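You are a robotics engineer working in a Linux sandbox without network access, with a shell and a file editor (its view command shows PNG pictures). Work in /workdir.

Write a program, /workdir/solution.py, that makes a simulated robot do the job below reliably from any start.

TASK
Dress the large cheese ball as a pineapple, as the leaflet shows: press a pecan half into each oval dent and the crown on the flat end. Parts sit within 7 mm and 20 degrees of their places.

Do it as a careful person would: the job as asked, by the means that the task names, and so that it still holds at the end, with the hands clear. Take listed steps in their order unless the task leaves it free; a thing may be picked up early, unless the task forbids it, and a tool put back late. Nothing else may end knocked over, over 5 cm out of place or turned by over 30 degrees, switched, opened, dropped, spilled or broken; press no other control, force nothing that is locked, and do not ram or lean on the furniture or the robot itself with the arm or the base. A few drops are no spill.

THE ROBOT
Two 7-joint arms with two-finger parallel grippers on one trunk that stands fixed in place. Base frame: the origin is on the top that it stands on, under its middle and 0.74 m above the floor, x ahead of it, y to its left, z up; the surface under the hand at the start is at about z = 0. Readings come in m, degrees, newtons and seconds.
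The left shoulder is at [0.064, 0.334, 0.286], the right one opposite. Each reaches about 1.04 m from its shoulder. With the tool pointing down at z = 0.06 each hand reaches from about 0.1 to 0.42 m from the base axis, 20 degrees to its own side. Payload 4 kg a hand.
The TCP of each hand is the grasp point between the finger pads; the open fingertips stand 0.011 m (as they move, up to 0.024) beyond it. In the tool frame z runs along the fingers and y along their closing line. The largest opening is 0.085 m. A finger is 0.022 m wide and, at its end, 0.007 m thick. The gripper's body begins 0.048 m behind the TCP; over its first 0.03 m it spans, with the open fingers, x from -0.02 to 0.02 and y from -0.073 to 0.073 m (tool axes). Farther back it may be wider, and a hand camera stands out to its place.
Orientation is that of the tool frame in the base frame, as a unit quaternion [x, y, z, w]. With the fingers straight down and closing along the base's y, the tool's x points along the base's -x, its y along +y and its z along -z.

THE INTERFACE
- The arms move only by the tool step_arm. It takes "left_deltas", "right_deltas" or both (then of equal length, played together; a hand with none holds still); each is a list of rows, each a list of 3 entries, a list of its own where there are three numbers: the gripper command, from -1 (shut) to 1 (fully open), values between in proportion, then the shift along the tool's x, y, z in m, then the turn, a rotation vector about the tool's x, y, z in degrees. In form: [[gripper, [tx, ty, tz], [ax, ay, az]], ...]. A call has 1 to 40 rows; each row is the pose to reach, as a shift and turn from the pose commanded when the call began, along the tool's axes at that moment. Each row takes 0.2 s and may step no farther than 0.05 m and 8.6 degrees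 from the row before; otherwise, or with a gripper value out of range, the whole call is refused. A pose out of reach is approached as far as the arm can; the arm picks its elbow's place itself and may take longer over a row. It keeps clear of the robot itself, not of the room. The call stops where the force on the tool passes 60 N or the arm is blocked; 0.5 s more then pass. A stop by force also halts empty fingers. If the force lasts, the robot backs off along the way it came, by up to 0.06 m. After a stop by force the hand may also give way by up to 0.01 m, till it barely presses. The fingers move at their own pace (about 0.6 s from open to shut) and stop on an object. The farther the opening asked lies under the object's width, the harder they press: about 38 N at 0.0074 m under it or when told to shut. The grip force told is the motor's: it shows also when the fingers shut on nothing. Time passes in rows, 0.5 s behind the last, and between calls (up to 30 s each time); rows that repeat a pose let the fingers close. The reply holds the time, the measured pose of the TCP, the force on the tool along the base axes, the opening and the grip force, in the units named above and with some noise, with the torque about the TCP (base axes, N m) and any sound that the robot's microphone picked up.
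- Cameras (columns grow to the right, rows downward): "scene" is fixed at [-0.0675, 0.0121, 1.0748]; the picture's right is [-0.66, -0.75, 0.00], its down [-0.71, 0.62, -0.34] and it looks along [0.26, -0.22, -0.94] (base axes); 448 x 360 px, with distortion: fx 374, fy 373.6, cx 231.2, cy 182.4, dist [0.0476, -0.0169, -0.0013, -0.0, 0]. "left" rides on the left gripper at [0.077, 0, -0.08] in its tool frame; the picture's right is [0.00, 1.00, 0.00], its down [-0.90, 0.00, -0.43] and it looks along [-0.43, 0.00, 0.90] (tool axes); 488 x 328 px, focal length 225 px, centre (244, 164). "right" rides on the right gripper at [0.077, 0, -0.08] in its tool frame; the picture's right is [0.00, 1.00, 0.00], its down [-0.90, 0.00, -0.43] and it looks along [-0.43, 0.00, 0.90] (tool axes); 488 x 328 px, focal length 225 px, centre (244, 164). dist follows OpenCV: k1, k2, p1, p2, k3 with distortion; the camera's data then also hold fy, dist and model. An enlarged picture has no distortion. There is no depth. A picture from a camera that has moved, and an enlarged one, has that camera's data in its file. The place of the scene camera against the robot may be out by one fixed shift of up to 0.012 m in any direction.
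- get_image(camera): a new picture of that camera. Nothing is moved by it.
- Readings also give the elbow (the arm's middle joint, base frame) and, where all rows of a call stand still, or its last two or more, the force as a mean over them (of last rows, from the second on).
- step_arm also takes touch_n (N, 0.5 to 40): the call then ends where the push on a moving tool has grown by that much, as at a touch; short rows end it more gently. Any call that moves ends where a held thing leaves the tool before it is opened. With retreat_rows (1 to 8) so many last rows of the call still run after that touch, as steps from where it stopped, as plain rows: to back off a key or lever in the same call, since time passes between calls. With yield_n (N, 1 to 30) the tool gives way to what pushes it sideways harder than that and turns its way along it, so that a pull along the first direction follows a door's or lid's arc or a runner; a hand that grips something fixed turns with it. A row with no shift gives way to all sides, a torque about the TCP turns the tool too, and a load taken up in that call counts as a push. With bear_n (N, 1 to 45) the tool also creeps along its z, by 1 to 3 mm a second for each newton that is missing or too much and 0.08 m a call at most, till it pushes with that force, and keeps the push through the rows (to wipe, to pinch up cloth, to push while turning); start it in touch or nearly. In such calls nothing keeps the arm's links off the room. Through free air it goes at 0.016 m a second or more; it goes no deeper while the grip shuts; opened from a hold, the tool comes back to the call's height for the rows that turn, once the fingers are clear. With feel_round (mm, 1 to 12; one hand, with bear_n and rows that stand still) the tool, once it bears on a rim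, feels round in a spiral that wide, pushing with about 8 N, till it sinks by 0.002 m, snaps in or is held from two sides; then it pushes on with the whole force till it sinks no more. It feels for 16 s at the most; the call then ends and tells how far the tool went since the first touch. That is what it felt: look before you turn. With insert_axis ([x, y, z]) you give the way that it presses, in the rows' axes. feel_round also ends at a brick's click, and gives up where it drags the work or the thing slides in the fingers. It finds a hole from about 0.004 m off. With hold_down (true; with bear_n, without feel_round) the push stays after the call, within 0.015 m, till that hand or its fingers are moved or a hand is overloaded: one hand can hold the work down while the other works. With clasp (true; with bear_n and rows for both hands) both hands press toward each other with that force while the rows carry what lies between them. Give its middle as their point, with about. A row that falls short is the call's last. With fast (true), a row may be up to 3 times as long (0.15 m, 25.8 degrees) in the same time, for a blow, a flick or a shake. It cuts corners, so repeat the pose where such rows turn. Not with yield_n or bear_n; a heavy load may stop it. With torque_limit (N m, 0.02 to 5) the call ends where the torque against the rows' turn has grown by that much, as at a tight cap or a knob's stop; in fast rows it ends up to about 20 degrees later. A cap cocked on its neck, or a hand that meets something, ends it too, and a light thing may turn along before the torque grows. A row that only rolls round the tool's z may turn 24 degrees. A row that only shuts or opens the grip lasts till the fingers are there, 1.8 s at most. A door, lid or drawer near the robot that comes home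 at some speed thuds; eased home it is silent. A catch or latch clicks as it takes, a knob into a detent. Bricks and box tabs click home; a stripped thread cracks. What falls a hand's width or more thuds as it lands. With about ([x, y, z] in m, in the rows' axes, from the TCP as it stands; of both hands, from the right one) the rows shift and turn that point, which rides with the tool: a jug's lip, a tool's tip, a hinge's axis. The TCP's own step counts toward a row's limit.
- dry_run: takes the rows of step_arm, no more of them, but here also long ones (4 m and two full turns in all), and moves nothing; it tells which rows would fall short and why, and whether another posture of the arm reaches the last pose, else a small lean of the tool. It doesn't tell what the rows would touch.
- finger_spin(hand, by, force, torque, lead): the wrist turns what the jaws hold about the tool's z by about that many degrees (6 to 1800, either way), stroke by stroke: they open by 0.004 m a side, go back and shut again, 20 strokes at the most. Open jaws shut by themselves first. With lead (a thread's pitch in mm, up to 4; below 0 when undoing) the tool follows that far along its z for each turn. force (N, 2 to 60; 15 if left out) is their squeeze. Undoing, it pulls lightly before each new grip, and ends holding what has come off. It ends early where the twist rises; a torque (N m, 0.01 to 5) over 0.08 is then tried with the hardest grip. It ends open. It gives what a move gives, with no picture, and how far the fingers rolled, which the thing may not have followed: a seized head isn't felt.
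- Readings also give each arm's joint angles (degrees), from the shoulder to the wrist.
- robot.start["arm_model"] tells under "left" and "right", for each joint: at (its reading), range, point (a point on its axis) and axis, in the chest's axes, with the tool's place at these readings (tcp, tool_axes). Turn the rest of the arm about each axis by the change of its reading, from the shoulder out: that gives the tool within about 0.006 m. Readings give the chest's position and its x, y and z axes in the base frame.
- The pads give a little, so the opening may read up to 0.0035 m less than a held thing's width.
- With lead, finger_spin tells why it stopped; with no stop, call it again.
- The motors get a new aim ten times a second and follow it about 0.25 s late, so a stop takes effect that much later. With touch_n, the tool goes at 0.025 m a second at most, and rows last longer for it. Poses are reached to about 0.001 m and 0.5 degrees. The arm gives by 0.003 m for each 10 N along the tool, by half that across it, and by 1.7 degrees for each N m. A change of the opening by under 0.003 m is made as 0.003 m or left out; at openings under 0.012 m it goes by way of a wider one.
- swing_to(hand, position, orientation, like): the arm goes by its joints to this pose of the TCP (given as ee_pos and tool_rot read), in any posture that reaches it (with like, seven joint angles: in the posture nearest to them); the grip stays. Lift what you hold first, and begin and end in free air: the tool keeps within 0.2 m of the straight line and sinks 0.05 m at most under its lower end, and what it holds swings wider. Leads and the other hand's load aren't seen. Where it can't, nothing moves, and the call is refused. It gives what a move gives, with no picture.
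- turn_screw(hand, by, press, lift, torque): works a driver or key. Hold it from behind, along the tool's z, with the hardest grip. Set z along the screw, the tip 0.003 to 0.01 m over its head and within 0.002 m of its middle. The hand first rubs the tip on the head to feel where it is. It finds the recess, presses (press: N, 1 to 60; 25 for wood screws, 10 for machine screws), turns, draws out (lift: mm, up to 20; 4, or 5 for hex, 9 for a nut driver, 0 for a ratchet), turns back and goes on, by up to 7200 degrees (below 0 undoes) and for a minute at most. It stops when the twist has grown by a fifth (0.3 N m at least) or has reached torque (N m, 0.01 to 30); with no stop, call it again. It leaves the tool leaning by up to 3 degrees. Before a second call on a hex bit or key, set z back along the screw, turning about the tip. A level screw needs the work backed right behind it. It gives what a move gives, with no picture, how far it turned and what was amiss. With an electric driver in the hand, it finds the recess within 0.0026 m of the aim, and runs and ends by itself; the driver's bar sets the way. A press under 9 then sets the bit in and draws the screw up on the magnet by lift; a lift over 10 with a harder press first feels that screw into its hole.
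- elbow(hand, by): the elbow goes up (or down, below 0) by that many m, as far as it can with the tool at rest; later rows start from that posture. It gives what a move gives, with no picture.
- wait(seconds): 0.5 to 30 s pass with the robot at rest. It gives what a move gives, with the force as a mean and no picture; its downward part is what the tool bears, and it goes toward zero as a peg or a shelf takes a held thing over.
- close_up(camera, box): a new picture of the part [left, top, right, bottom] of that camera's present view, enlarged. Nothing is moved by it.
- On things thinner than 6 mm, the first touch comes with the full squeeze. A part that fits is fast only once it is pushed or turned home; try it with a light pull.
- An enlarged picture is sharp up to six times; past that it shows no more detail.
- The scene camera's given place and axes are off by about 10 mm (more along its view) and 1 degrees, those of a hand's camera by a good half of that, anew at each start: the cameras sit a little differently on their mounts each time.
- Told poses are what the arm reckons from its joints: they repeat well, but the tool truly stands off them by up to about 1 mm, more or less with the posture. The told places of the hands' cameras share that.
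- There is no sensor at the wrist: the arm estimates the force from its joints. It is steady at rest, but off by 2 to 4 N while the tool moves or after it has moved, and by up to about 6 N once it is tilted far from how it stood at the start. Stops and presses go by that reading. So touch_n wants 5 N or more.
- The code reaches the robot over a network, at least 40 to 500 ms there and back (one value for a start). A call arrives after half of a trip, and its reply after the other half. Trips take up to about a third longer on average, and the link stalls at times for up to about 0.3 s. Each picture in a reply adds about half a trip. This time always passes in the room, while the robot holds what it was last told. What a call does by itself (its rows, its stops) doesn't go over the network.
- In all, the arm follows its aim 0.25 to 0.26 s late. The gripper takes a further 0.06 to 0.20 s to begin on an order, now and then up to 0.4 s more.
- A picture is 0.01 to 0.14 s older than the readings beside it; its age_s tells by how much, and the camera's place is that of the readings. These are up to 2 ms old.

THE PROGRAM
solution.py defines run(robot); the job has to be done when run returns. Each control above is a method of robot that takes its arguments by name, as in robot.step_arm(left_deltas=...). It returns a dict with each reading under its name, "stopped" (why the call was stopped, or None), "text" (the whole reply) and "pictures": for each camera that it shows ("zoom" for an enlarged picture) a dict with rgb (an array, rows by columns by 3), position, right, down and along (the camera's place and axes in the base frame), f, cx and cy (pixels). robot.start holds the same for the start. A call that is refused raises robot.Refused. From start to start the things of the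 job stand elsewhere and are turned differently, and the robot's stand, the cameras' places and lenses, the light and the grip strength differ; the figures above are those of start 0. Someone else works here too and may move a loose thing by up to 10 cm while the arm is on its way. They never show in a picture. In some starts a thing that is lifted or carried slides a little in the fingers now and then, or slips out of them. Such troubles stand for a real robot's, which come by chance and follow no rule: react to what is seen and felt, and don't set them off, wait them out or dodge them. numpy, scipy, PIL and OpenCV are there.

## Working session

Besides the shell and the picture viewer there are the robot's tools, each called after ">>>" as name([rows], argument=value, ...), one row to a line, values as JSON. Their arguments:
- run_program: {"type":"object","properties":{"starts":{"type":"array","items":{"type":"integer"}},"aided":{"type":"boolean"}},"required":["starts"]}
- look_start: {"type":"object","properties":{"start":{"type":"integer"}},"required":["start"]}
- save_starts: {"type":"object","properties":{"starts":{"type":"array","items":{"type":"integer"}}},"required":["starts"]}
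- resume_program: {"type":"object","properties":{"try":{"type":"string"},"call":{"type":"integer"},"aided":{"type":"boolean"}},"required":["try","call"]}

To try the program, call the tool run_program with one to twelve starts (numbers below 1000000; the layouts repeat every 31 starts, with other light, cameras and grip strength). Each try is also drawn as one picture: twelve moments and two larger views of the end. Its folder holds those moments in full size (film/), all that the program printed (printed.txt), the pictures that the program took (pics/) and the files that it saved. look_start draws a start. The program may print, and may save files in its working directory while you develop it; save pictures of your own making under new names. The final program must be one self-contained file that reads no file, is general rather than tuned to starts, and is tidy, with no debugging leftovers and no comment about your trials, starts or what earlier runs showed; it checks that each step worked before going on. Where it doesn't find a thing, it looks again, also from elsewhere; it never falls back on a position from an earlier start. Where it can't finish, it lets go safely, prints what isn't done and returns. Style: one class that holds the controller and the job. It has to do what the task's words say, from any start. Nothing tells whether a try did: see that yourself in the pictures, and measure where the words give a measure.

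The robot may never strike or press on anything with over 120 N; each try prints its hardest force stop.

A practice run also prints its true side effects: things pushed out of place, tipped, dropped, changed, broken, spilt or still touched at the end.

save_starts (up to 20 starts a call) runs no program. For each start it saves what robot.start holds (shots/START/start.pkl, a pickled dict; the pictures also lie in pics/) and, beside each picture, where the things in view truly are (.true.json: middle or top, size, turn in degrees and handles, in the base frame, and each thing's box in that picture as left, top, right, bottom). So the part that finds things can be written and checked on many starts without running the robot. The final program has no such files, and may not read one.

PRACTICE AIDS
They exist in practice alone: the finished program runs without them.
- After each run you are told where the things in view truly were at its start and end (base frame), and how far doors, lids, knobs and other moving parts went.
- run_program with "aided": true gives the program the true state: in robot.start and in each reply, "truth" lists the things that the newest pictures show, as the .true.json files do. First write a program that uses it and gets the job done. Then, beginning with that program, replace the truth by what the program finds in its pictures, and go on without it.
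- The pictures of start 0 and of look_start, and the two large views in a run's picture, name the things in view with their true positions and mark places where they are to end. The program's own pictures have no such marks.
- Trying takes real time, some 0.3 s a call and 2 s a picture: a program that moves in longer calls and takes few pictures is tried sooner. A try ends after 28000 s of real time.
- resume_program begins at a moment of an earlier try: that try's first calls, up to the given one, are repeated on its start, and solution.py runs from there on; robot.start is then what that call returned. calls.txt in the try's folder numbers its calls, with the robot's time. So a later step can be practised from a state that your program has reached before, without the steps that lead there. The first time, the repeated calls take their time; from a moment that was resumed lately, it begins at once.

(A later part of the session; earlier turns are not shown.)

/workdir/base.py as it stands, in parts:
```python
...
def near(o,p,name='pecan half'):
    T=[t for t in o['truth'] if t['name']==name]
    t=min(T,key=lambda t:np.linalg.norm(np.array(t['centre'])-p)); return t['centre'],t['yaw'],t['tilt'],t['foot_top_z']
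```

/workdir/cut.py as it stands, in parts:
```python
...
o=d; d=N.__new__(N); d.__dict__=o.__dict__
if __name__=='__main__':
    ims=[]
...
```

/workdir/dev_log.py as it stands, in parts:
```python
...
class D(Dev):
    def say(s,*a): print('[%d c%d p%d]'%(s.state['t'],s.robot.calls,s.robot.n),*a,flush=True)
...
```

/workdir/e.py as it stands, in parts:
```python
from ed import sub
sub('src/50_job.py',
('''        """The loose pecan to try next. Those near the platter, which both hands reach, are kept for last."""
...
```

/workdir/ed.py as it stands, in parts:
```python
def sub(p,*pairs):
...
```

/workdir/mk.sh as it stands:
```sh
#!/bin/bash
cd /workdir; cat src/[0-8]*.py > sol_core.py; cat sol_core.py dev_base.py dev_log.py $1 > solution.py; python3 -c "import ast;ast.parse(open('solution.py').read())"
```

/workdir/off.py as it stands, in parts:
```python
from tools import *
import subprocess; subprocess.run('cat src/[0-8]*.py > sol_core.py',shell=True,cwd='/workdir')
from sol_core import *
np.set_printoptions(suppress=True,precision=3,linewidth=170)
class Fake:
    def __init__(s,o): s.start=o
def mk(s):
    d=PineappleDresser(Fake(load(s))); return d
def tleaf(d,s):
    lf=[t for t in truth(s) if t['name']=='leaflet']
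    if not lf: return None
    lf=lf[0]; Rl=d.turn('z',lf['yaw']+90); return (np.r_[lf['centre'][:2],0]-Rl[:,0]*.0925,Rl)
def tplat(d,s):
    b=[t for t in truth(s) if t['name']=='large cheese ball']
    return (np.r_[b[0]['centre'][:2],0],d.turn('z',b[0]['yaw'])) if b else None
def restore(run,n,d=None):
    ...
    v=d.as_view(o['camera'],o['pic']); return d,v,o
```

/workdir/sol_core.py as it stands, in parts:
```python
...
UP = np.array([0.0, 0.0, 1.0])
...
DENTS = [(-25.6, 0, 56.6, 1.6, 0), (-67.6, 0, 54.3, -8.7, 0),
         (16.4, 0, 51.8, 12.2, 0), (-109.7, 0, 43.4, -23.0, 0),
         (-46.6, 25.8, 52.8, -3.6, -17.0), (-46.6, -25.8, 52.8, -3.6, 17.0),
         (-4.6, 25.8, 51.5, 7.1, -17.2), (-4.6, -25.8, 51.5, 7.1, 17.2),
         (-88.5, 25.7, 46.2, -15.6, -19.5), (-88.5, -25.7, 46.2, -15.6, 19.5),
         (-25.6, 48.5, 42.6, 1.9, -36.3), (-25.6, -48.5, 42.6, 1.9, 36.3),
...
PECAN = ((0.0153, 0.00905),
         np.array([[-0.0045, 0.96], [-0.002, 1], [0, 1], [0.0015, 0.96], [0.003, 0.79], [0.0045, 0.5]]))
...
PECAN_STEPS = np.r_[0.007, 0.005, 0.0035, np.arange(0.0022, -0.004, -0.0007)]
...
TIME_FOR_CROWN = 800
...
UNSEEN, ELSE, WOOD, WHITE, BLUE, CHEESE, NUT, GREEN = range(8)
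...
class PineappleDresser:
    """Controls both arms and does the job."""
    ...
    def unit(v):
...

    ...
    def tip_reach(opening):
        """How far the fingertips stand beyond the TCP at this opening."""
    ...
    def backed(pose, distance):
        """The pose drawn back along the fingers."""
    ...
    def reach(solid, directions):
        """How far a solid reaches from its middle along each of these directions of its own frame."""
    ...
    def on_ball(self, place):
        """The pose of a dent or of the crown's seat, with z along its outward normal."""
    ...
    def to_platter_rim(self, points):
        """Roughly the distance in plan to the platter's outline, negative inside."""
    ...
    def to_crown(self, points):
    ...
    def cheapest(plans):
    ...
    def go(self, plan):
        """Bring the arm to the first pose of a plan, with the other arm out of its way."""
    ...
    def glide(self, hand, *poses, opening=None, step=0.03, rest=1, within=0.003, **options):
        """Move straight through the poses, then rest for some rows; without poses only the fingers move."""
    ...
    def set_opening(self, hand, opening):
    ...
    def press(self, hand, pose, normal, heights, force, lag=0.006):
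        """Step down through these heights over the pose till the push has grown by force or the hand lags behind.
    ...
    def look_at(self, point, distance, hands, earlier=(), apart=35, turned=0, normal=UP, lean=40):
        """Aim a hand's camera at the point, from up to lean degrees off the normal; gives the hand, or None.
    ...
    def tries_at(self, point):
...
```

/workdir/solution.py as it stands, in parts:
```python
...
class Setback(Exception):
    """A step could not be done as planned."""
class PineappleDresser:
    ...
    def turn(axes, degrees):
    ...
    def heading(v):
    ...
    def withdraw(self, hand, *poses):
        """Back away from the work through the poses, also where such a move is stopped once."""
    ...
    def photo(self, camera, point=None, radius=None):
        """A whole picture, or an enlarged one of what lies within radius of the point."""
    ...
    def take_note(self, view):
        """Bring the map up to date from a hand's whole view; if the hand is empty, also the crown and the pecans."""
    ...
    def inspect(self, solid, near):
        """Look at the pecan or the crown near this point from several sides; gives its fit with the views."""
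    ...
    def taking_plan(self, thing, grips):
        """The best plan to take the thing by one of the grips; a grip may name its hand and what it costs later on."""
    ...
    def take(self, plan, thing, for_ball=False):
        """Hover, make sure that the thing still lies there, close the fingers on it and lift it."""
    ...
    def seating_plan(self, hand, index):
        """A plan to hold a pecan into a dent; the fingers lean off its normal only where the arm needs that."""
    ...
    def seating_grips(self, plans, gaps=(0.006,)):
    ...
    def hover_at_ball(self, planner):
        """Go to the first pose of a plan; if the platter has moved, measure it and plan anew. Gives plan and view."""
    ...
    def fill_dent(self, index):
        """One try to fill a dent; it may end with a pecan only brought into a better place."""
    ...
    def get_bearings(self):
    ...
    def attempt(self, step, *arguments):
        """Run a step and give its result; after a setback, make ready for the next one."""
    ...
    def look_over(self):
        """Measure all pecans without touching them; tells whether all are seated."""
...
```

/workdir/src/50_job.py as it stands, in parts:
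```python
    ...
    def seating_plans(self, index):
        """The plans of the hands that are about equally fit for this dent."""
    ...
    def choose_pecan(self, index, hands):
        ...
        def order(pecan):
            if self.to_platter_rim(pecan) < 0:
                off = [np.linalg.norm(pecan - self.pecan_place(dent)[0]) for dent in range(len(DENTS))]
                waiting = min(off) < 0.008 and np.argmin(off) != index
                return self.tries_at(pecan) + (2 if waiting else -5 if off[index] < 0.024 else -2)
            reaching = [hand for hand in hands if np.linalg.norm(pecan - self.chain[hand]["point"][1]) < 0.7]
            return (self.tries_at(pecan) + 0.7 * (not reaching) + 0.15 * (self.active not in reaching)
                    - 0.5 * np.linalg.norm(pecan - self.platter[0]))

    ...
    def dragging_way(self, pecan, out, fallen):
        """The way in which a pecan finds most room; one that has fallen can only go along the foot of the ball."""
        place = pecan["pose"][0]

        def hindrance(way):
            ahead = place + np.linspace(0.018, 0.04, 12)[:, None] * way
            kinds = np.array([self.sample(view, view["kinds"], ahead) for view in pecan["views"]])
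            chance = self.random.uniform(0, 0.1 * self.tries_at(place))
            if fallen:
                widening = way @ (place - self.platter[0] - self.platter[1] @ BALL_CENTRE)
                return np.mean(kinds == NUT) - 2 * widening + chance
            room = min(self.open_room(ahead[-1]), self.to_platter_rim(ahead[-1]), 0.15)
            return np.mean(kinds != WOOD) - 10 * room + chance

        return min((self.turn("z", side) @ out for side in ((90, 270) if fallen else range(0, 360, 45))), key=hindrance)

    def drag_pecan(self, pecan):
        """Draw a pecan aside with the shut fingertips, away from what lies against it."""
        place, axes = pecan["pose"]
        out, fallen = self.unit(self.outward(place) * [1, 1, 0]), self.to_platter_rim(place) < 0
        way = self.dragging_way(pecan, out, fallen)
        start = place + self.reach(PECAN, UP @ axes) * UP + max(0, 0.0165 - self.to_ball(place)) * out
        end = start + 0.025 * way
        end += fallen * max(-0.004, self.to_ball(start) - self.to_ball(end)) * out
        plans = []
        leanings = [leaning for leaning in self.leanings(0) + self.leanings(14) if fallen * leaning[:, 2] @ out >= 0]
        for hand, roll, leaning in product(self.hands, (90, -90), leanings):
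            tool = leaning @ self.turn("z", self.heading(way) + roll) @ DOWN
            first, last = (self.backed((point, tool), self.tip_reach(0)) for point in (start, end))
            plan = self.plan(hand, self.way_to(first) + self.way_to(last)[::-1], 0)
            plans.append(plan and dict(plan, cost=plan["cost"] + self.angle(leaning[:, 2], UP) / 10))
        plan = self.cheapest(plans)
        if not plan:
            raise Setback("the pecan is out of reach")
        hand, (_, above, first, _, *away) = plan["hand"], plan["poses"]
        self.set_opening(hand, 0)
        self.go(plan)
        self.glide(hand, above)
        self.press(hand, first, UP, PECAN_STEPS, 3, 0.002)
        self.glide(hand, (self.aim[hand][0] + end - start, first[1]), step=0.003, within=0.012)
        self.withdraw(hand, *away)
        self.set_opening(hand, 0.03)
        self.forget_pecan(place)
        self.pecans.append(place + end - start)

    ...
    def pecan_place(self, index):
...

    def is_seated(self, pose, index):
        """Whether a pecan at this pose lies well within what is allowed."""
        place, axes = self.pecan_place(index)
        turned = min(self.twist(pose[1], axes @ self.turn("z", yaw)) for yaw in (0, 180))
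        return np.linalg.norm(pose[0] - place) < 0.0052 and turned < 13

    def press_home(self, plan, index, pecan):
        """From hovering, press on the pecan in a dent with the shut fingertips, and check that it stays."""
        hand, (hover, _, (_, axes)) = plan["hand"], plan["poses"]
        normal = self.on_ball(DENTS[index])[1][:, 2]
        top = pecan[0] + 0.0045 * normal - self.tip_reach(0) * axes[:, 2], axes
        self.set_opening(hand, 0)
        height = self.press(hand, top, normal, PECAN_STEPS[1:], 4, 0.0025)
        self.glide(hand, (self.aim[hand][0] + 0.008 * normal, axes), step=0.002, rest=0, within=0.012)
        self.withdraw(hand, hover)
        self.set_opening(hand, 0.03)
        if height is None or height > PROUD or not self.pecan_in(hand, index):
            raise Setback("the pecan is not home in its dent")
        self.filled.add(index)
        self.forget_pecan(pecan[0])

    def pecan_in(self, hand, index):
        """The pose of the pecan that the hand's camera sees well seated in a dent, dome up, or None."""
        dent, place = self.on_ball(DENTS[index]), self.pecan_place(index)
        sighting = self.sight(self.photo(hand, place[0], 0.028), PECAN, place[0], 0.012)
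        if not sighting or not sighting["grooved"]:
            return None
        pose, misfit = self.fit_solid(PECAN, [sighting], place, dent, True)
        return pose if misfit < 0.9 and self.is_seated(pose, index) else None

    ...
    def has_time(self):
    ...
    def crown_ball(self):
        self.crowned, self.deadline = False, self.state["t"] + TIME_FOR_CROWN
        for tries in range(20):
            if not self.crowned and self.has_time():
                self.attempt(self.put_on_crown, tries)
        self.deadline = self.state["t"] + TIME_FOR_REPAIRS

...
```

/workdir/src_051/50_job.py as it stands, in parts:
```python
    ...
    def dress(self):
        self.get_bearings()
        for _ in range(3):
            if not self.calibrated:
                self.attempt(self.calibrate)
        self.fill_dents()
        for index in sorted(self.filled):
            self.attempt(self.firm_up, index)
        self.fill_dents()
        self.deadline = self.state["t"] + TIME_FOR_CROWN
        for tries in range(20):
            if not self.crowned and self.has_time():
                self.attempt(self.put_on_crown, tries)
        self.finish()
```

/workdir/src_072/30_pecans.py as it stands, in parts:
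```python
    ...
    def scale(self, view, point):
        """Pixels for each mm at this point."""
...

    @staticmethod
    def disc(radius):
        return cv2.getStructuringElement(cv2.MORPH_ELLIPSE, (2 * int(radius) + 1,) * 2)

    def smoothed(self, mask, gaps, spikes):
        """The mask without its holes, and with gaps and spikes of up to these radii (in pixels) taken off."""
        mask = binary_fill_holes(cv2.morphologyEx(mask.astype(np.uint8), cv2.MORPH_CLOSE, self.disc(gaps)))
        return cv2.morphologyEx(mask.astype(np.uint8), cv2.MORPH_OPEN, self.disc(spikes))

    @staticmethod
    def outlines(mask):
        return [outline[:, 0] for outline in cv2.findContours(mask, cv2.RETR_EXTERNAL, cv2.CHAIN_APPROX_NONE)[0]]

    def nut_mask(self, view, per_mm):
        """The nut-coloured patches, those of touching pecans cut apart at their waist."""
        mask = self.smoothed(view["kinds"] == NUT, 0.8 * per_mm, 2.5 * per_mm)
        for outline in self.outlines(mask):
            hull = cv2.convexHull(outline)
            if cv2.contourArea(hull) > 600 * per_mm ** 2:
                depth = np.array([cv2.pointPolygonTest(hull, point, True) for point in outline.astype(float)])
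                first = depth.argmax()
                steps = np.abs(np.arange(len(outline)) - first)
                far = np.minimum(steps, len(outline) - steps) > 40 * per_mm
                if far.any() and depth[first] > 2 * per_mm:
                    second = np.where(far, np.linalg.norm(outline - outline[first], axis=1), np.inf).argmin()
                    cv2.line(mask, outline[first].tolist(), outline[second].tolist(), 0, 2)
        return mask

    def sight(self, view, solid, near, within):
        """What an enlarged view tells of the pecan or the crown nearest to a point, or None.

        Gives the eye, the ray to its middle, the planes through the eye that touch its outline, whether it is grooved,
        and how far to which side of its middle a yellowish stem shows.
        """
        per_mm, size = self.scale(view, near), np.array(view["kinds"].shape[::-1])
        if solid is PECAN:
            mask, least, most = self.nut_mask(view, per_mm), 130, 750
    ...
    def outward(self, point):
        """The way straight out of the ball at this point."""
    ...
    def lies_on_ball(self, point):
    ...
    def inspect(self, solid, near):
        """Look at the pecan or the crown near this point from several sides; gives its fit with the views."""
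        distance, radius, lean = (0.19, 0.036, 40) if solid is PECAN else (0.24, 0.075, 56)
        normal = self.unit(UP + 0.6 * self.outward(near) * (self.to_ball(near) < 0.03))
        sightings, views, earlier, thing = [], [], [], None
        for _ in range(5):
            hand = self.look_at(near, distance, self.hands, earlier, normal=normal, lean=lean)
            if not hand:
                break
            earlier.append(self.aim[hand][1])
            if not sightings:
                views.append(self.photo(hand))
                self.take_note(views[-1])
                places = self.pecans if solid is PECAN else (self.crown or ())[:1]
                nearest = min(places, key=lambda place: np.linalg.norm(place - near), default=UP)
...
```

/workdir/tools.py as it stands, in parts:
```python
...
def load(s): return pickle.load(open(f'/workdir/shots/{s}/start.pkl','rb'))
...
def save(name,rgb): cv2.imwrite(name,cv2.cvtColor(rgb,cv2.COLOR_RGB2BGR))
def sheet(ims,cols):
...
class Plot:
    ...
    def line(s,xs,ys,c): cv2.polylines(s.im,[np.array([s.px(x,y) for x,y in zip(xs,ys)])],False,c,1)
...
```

View /workdir/v/a.png

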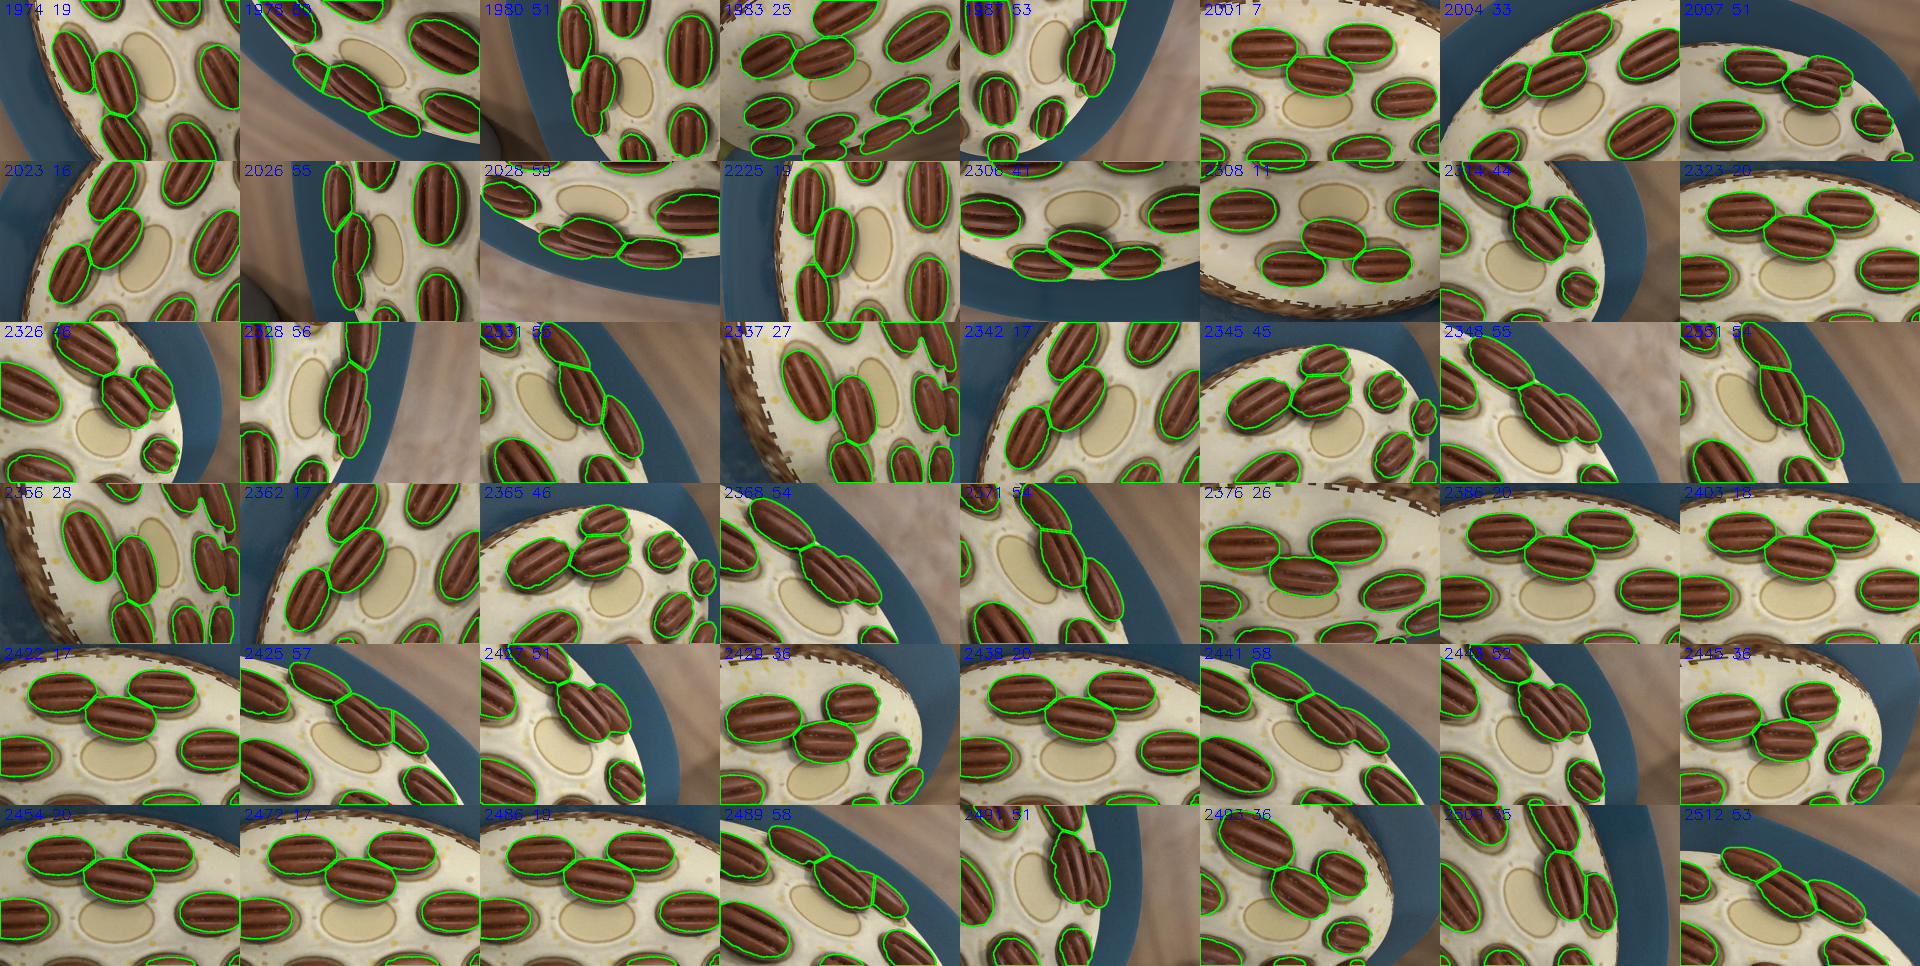

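```bash
cd /workdir && python3 - <<'E'
from ed import sub
s=open('src/30_pecans.py').read()
a=s.index('    def nut_mask(self'); b=s.index('    def sight(self')
s=s[:a]+'''    @staticmethod
    def cut_neck(mask, outline, per_mm):
        """Cut through the patch with this outline by the shortest way from one of its notches."""
        around = cv2.GaussianBlur(mask.astype(np.float32), (0, 0), 2 * per_mm, borderType=cv2.BORDER_CONSTANT)
        hollow = around[outline[:, 1], outline[:, 0]] - 0.5
        notches = np.flatnonzero(hollow > 0.08)[:, None]
        steps, chords = np.abs(np.arange(len(outline)) - notches), outline - outline[notches]
        cost = np.linalg.norm(chords, axis=-1) / per_mm - 20 * (hollow + hollow[notches])
        cost[np.minimum(steps, len(outline) - steps) < 35 * per_mm] = np.inf
        for between in (outline[notches] + chords // part for part in (2, 4)):
            cost[mask[between[..., 1], between[..., 0]] == 0] = np.inf
        if (cost < 20).any():
            notch, other = np.unravel_index(cost.argmin(), cost.shape)
            cv2.line(mask, outline[notches[notch, 0]].tolist(), outline[other].tolist(), 0, 2)

    def nut_mask(self, view, per_mm):
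        """The nut-coloured patches, those of touching pecans cut apart."""
        mask = self.smoothed(view["kinds"] == NUT, 0.8 * per_mm, 2.5 * per_mm)
        for _ in range(3):
            for outline in self.outlines(mask):
                if cv2.contourArea(cv2.convexHull(outline)) > 600 * per_mm ** 2:
                    self.cut_neck(mask, outline, per_mm)
        return mask

'''+s[b:]
open('src/30_pecans.py','w').write(s)
sub('src/30_pecans.py',('''        sightings, views, earlier, thing = [], [], [], None
''','''        if solid is PECAN and self.lies_on_ball(near):  # seen at a slant, it would overlap its neighbours
            normal, lean = self.unit(UP + 3 * self.outward(near)), 32
        sightings, views, earlier, thing = [], [], [], None
'''),('hand = self.look_at(near, distance, self.hands, earlier, normal=normal, lean=lean)','hand = self.look_at(near, distance, self.hands, earlier, min(35, lean - 2), normal=normal, lean=lean)'))
sub('src/50_job.py',('''        place = pecan["pose"][0]
        fallen = self.to_platter_rim(place) < 0 and not self.lies_on_ball(place)
        if self.to_crown(''','''        place, axes = pecan["pose"]
        fallen = self.to_platter_rim(place) < 0 and not self.lies_on_ball(place)
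        off, index = self.nearest_dent(place)
        if off < 0.022 and index not in self.filled and abs(axes[:, 2] @ self.pecan_place(index)[1][:, 2]) > 0.9:
            self.go_and_press(index, pecan["pose"])
        elif self.to_crown('''),
('''                off = [np.linalg.norm(pecan - self.pecan_place(dent)[0]) for dent in range(len(DENTS))]
                waiting = min(off) < 0.008 and np.argmin(off) != index
                return self.tries_at(pecan) + (2 if waiting else -5 if off[index] < 0.024 else -2)
''','''                off, nearest = self.nearest_dent(pecan)
                blocking = np.linalg.norm(pecan - self.pecan_place(index)[0]) < 0.024
                return self.tries_at(pecan) + (2 if off < 0.008 and nearest != index else -5 if blocking else -2)
'''),
('''    def is_seated(self, pose, index):
''','''    def nearest_dent(self, point):
        """How far a point is from the nearest place for a pecan, and which dent that is."""
        return min((np.linalg.norm(point - self.pecan_place(index)[0]), index) for index in range(len(DENTS)))

    def is_seated(self, pose, index):
'''),
('''        """From hovering, press on the pecan in a dent with the shut fingertips, and check that it stays."""
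        hand, (hover, _, (_, axes)) = plan["hand"], plan["poses"]
        normal = self.on_ball(DENTS[index])[1][:, 2]
        top = pecan[0] + 0.0045 * normal - self.tip_reach(0) * axes[:, 2], axes
        self.set_opening(hand, 0)
        height = self.press(hand, top, normal, PECAN_STEPS[1:], 4, 0.0025)
''','''        """From hovering, press on the pecan at a dent with the shut fingertips, and check that it stays.

        One that has crept out of the dent is slid back under them.
        """
        hand, (hover, _, (_, axes)) = plan["hand"], plan["poses"]
        floor, dent = self.on_ball(DENTS[index])
        normal = dent[:, 2]
        top = pecan[0] + self.reach(PECAN, normal @ pecan[1]) * normal
        self.set_opening(hand, 0)
        height = self.press(hand, self.backed((top, axes), self.tip_reach(0)), normal, PECAN_STEPS[1:], 4, 0.0025)
        if not self.is_seated(pecan, index):
            self.touched = True
            self.glide(hand, (self.aim[hand][0] + floor + 0.009 * normal - top, axes), step=0.001, within=0.012)
'''),
('''    def pecan_in(self, hand, index):
''','''    def go_and_press(self, index, pecan):
        plan = self.cheapest(self.seating_plans(index))
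        self.go(plan)
        self.press_home(plan, index, pecan)

    def pecan_in(self, hand, index):
'''),
('''            plan = self.cheapest(plans)
            self.go(plan)
            return self.press_home(plan, index, pecan["pose"])
''','''            return self.go_and_press(index, pecan["pose"])
'''),
('''        self.crowned, self.deadline = False, self.state["t"] + TIME_FOR_CROWN
''','''        self.deadline = self.state["t"] + TIME_FOR_CROWN
        self.crowned &= not self.has_time()  # it is looked at anew while there is time
'''))
E
cat > cmp.py <<'E'
from off import *
import importlib.util,glob,re
from multiprocessing import Pool
open('old_core.py','w').write(''.join(open(f).read() for f in sorted(glob.glob('src_072/[0-8]*.py'))))
import old_core
def job(f):
    run=f.split('/')[1]; n=int(f[-7:-4]) if f[-8]=='v' else int(f[-8:-4])
    o=pickle.load(open(f,'rb'))
    if o['radius'] not in (0.036,0.028): return
    d,v,o=restore(run,n,D0); pm=d.scale(v,o['point'])
    base=d.smoothed(v['kinds']==NUT,.8*pm,2.5*pm)
    if not any(cv2.contourArea(cv2.convexHull(x))>600*pm**2 for x in d.outlines(base)): return
    e=old_core.PineappleDresser.__new__(old_core.PineappleDresser); e.__dict__=d.__dict__
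    a,b=e.sight(v,PECAN,o['point'],.02),d.sight(v,PECAN,o['point'],.02)
    if (a is None)==(b is None) and (a is None or np.abs(a['planes']-b['planes']).max()<.003): return 0
    ims=[]
    for x in (e,d):
        im=o['pic']['rgb'].copy(); cv2.drawContours(im,[q[:,None] for q in d.outlines(x.nut_mask(v,pm))],-1,(0,255,0),2)
        ims.append(cv2.resize(im,(190,128),interpolation=cv2.INTER_AREA))
    im=np.hstack(ims); cv2.putText(im,'%s %d %d%d'%(run[1:3]+run[9:],n,a is not None,b is not None),(3,12),0,.45,(255,0,0),1); return im
D0=mk(0)
if __name__=='__main__':
    fs=sorted(sum((glob.glob(f'runs/{r}_*/v*.pkl') for r in ('066','067','068','071')),[]))
    with Pool(6) as p: R=p.map(job,fs,50)
    ims=[r for r in R if r is not None and not isinstance(r,int)]
    print(len(fs),'clusters',sum(r is not None for r in R),'differ',len(ims))
    k=max(1,len(ims)//40); save('v/a.png',sheet(ims[::k][:45],5))
E
nproc; time python3 cmp.py
```

```text
2
14853 clusters 63 differ 63
real	1m6.995s
user	1m48.553s
sys	0m21.312s
```

View /workdir/v/a.png

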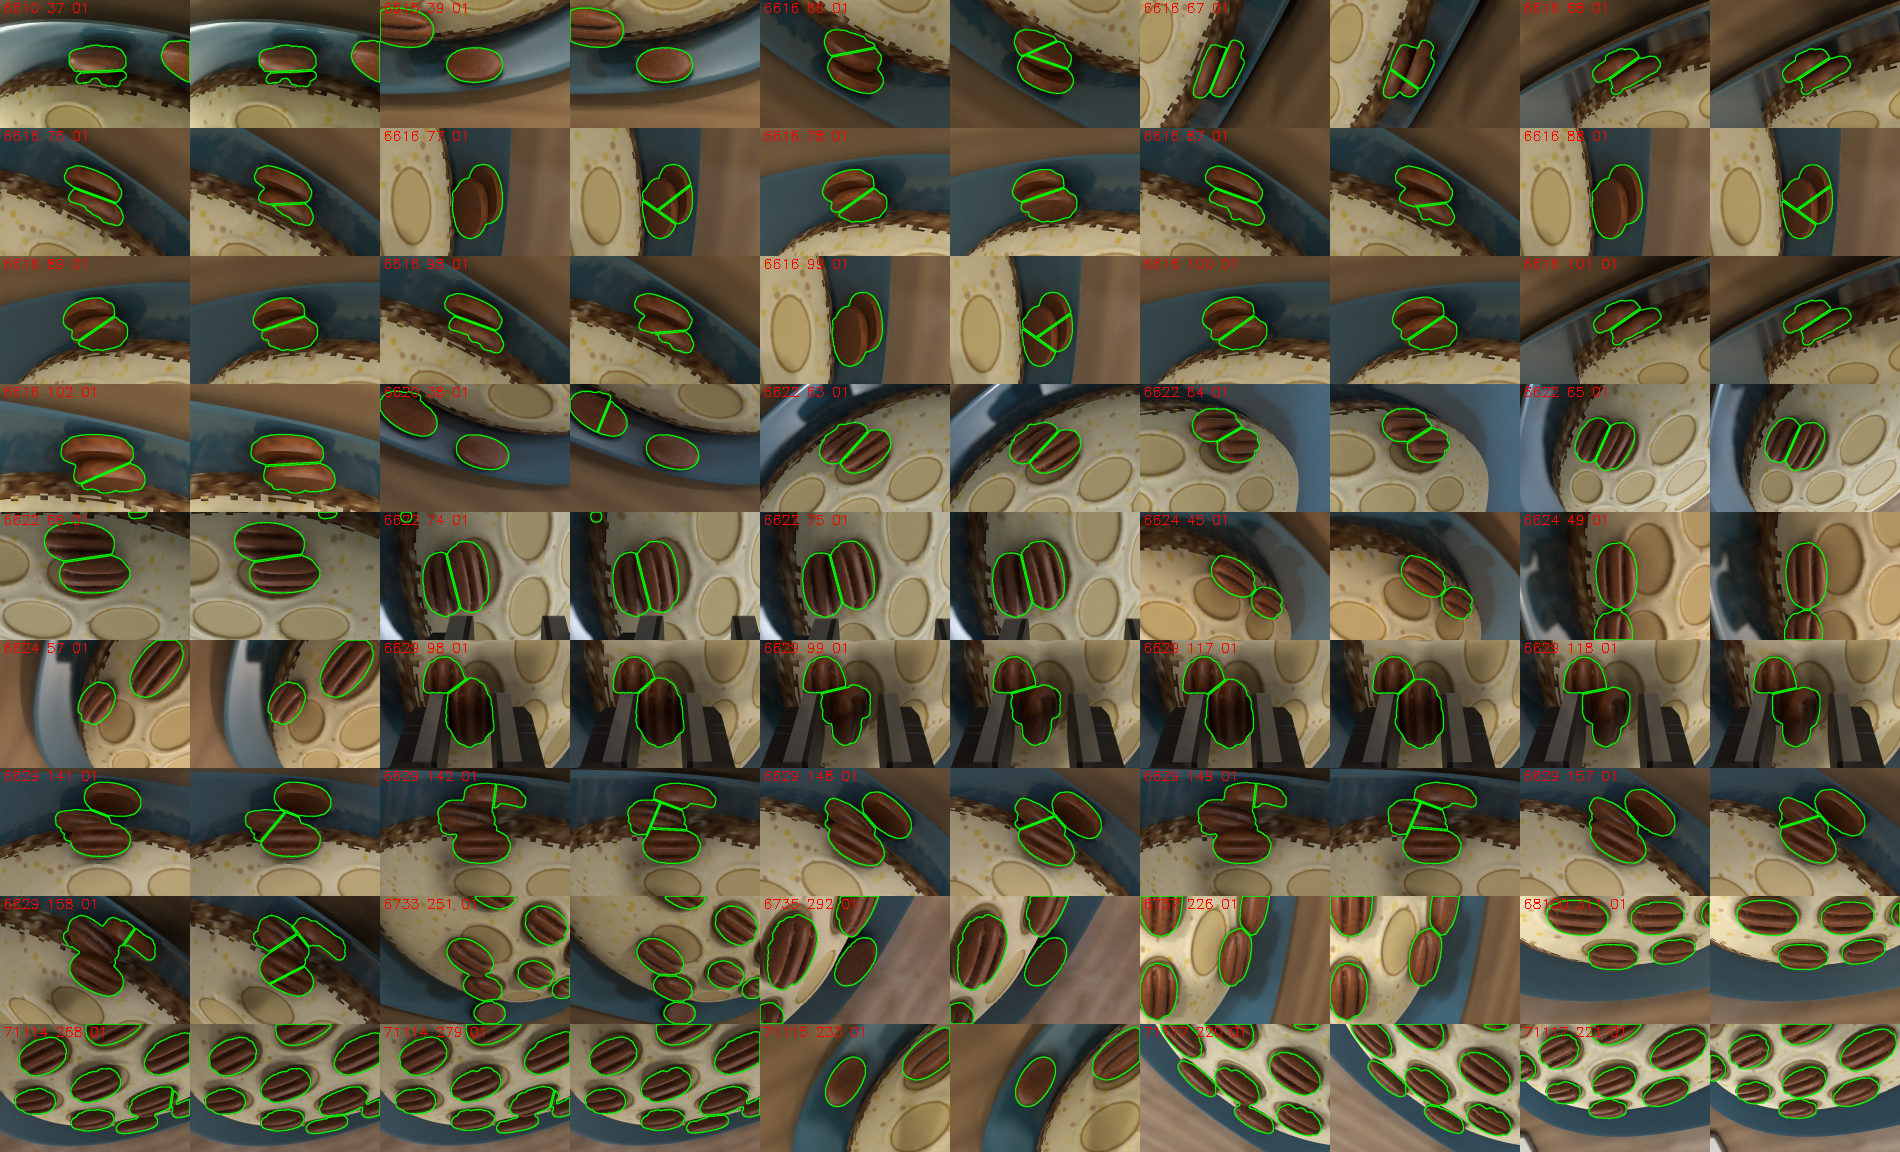

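```bash
cd /workdir && cat > dev22.py <<'E'
class E(D):
    drop=None
    def seat_pecan(s,index):
        if s.drop is None: return super().seat_pecan(index)
        hand=s.held['hand']; plan,_=s.hover_at_ball(lambda: s.seating_plan(hand,index)); hover,_,tool=plan['poses']
        A=s.on_ball(DENTS[index])[1]; sg=np.sign(A[2,1]); u,v=s.drop
        a=np.degrees(v/.065); turn=A@s.turn('x',sg*a)@A.T; c=s.pecan_place(index)[0]-.065*A[:,2]+u*A[:,0]
        p=c+turn@(tool[0]+u*A[:,0]-c+.0065*A[:,2])
        s.glide(hand,(p,tool[1]),within=.012)
        s.held=None; s.set_opening(hand,.026); s.withdraw(hand,hover); s.drop=None; s.set_opening(hand,.03)
        s.take_note(s.photo(hand)); s.report(index,'DROPPED')
    def report(s,index,tag):
        c,R=s.pecan_place(index); t=s.near(c)
        s.say(tag,index,((t['centre']-c)@R*1e3).round(0),'yaw %.0f'%((t['yaw']-s.heading(R[:,0])+90)%180-90),'tilt',t['tilt'])
    def press_home(s,plan,index,pecan):
        slide=not s.is_seated(pecan,index)
        if slide: c,R=s.pecan_place(index); s.say('SLIDE',index,((pecan[0]-c)@R*1e3).round(1))
        try: super().press_home(plan,index,pecan)
        finally:
            if slide: s.report(index,'SLID')
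    def trial(s,index,u,v):
        s.drop=u,v; s.filled.discard(index); s.tried=[]
        for _ in range(4):
            if s.drop is not None and s.has_time(): s.attempt(s.setup,index)
        if s.drop is not None: s.drop=None; return
        t0=s.state['t']; n=0
        while n<6 and index not in s.filled and s.has_time(): n+=1; s.attempt(s.fill_dent,index)
        s.say('TRIAL',index,index in s.filled,'tries',n,'t %.0f'%(s.state['t']-t0))
    def setup(s,index):
        if s.held or index not in s.once: return s.fill_dent(index)
        plans=s.seating_plans(index); pecan=s.inspect(PECAN,s.pecan_place(index)[0])
        plan=s.taking_plan(pecan,s.seating_grips(plans,(.006,.0035,.002)))
        if not plan: raise Setback('no setup grip')
        s.take(plan,pecan,for_ball=True); s.seat_pecan(index)
def run(robot):
    so=sys.stdout; sys.stdout=open('log.txt','w'); s=E(robot); s.deadline=1000; s.once=set()
    r=np.random.default_rng(int(abs(robot.start['left_ee_pos'][0])*1e5)); k=int(r.integers(2))
    try:
        s.get_bearings(); s.attempt(s.calibrate)
        for i in (10+k,12+k,8+k):
            for _ in range(6):
                if i not in s.filled and s.has_time(): s.attempt(s.fill_dent,i)
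        s.trial(6+k,-.005,.009)
        for j in range(3):
            s.trial(4+k,r.uniform(-.002,.002),r.uniform(.009,.013))
            if 4+k in s.filled: s.once.add(4+k)
            else: break
        s.say('LOOK',s.filled); s.look_over(); s.say('END',s.filled)
    except Exception: traceback.print_exc(file=sys.stdout); traceback.print_exc(file=so)
    sys.stdout.close(); sys.stdout=so
E
./mk.sh dev22.py; awk 'length>120' src/*.py
```

```text
(no output)
```

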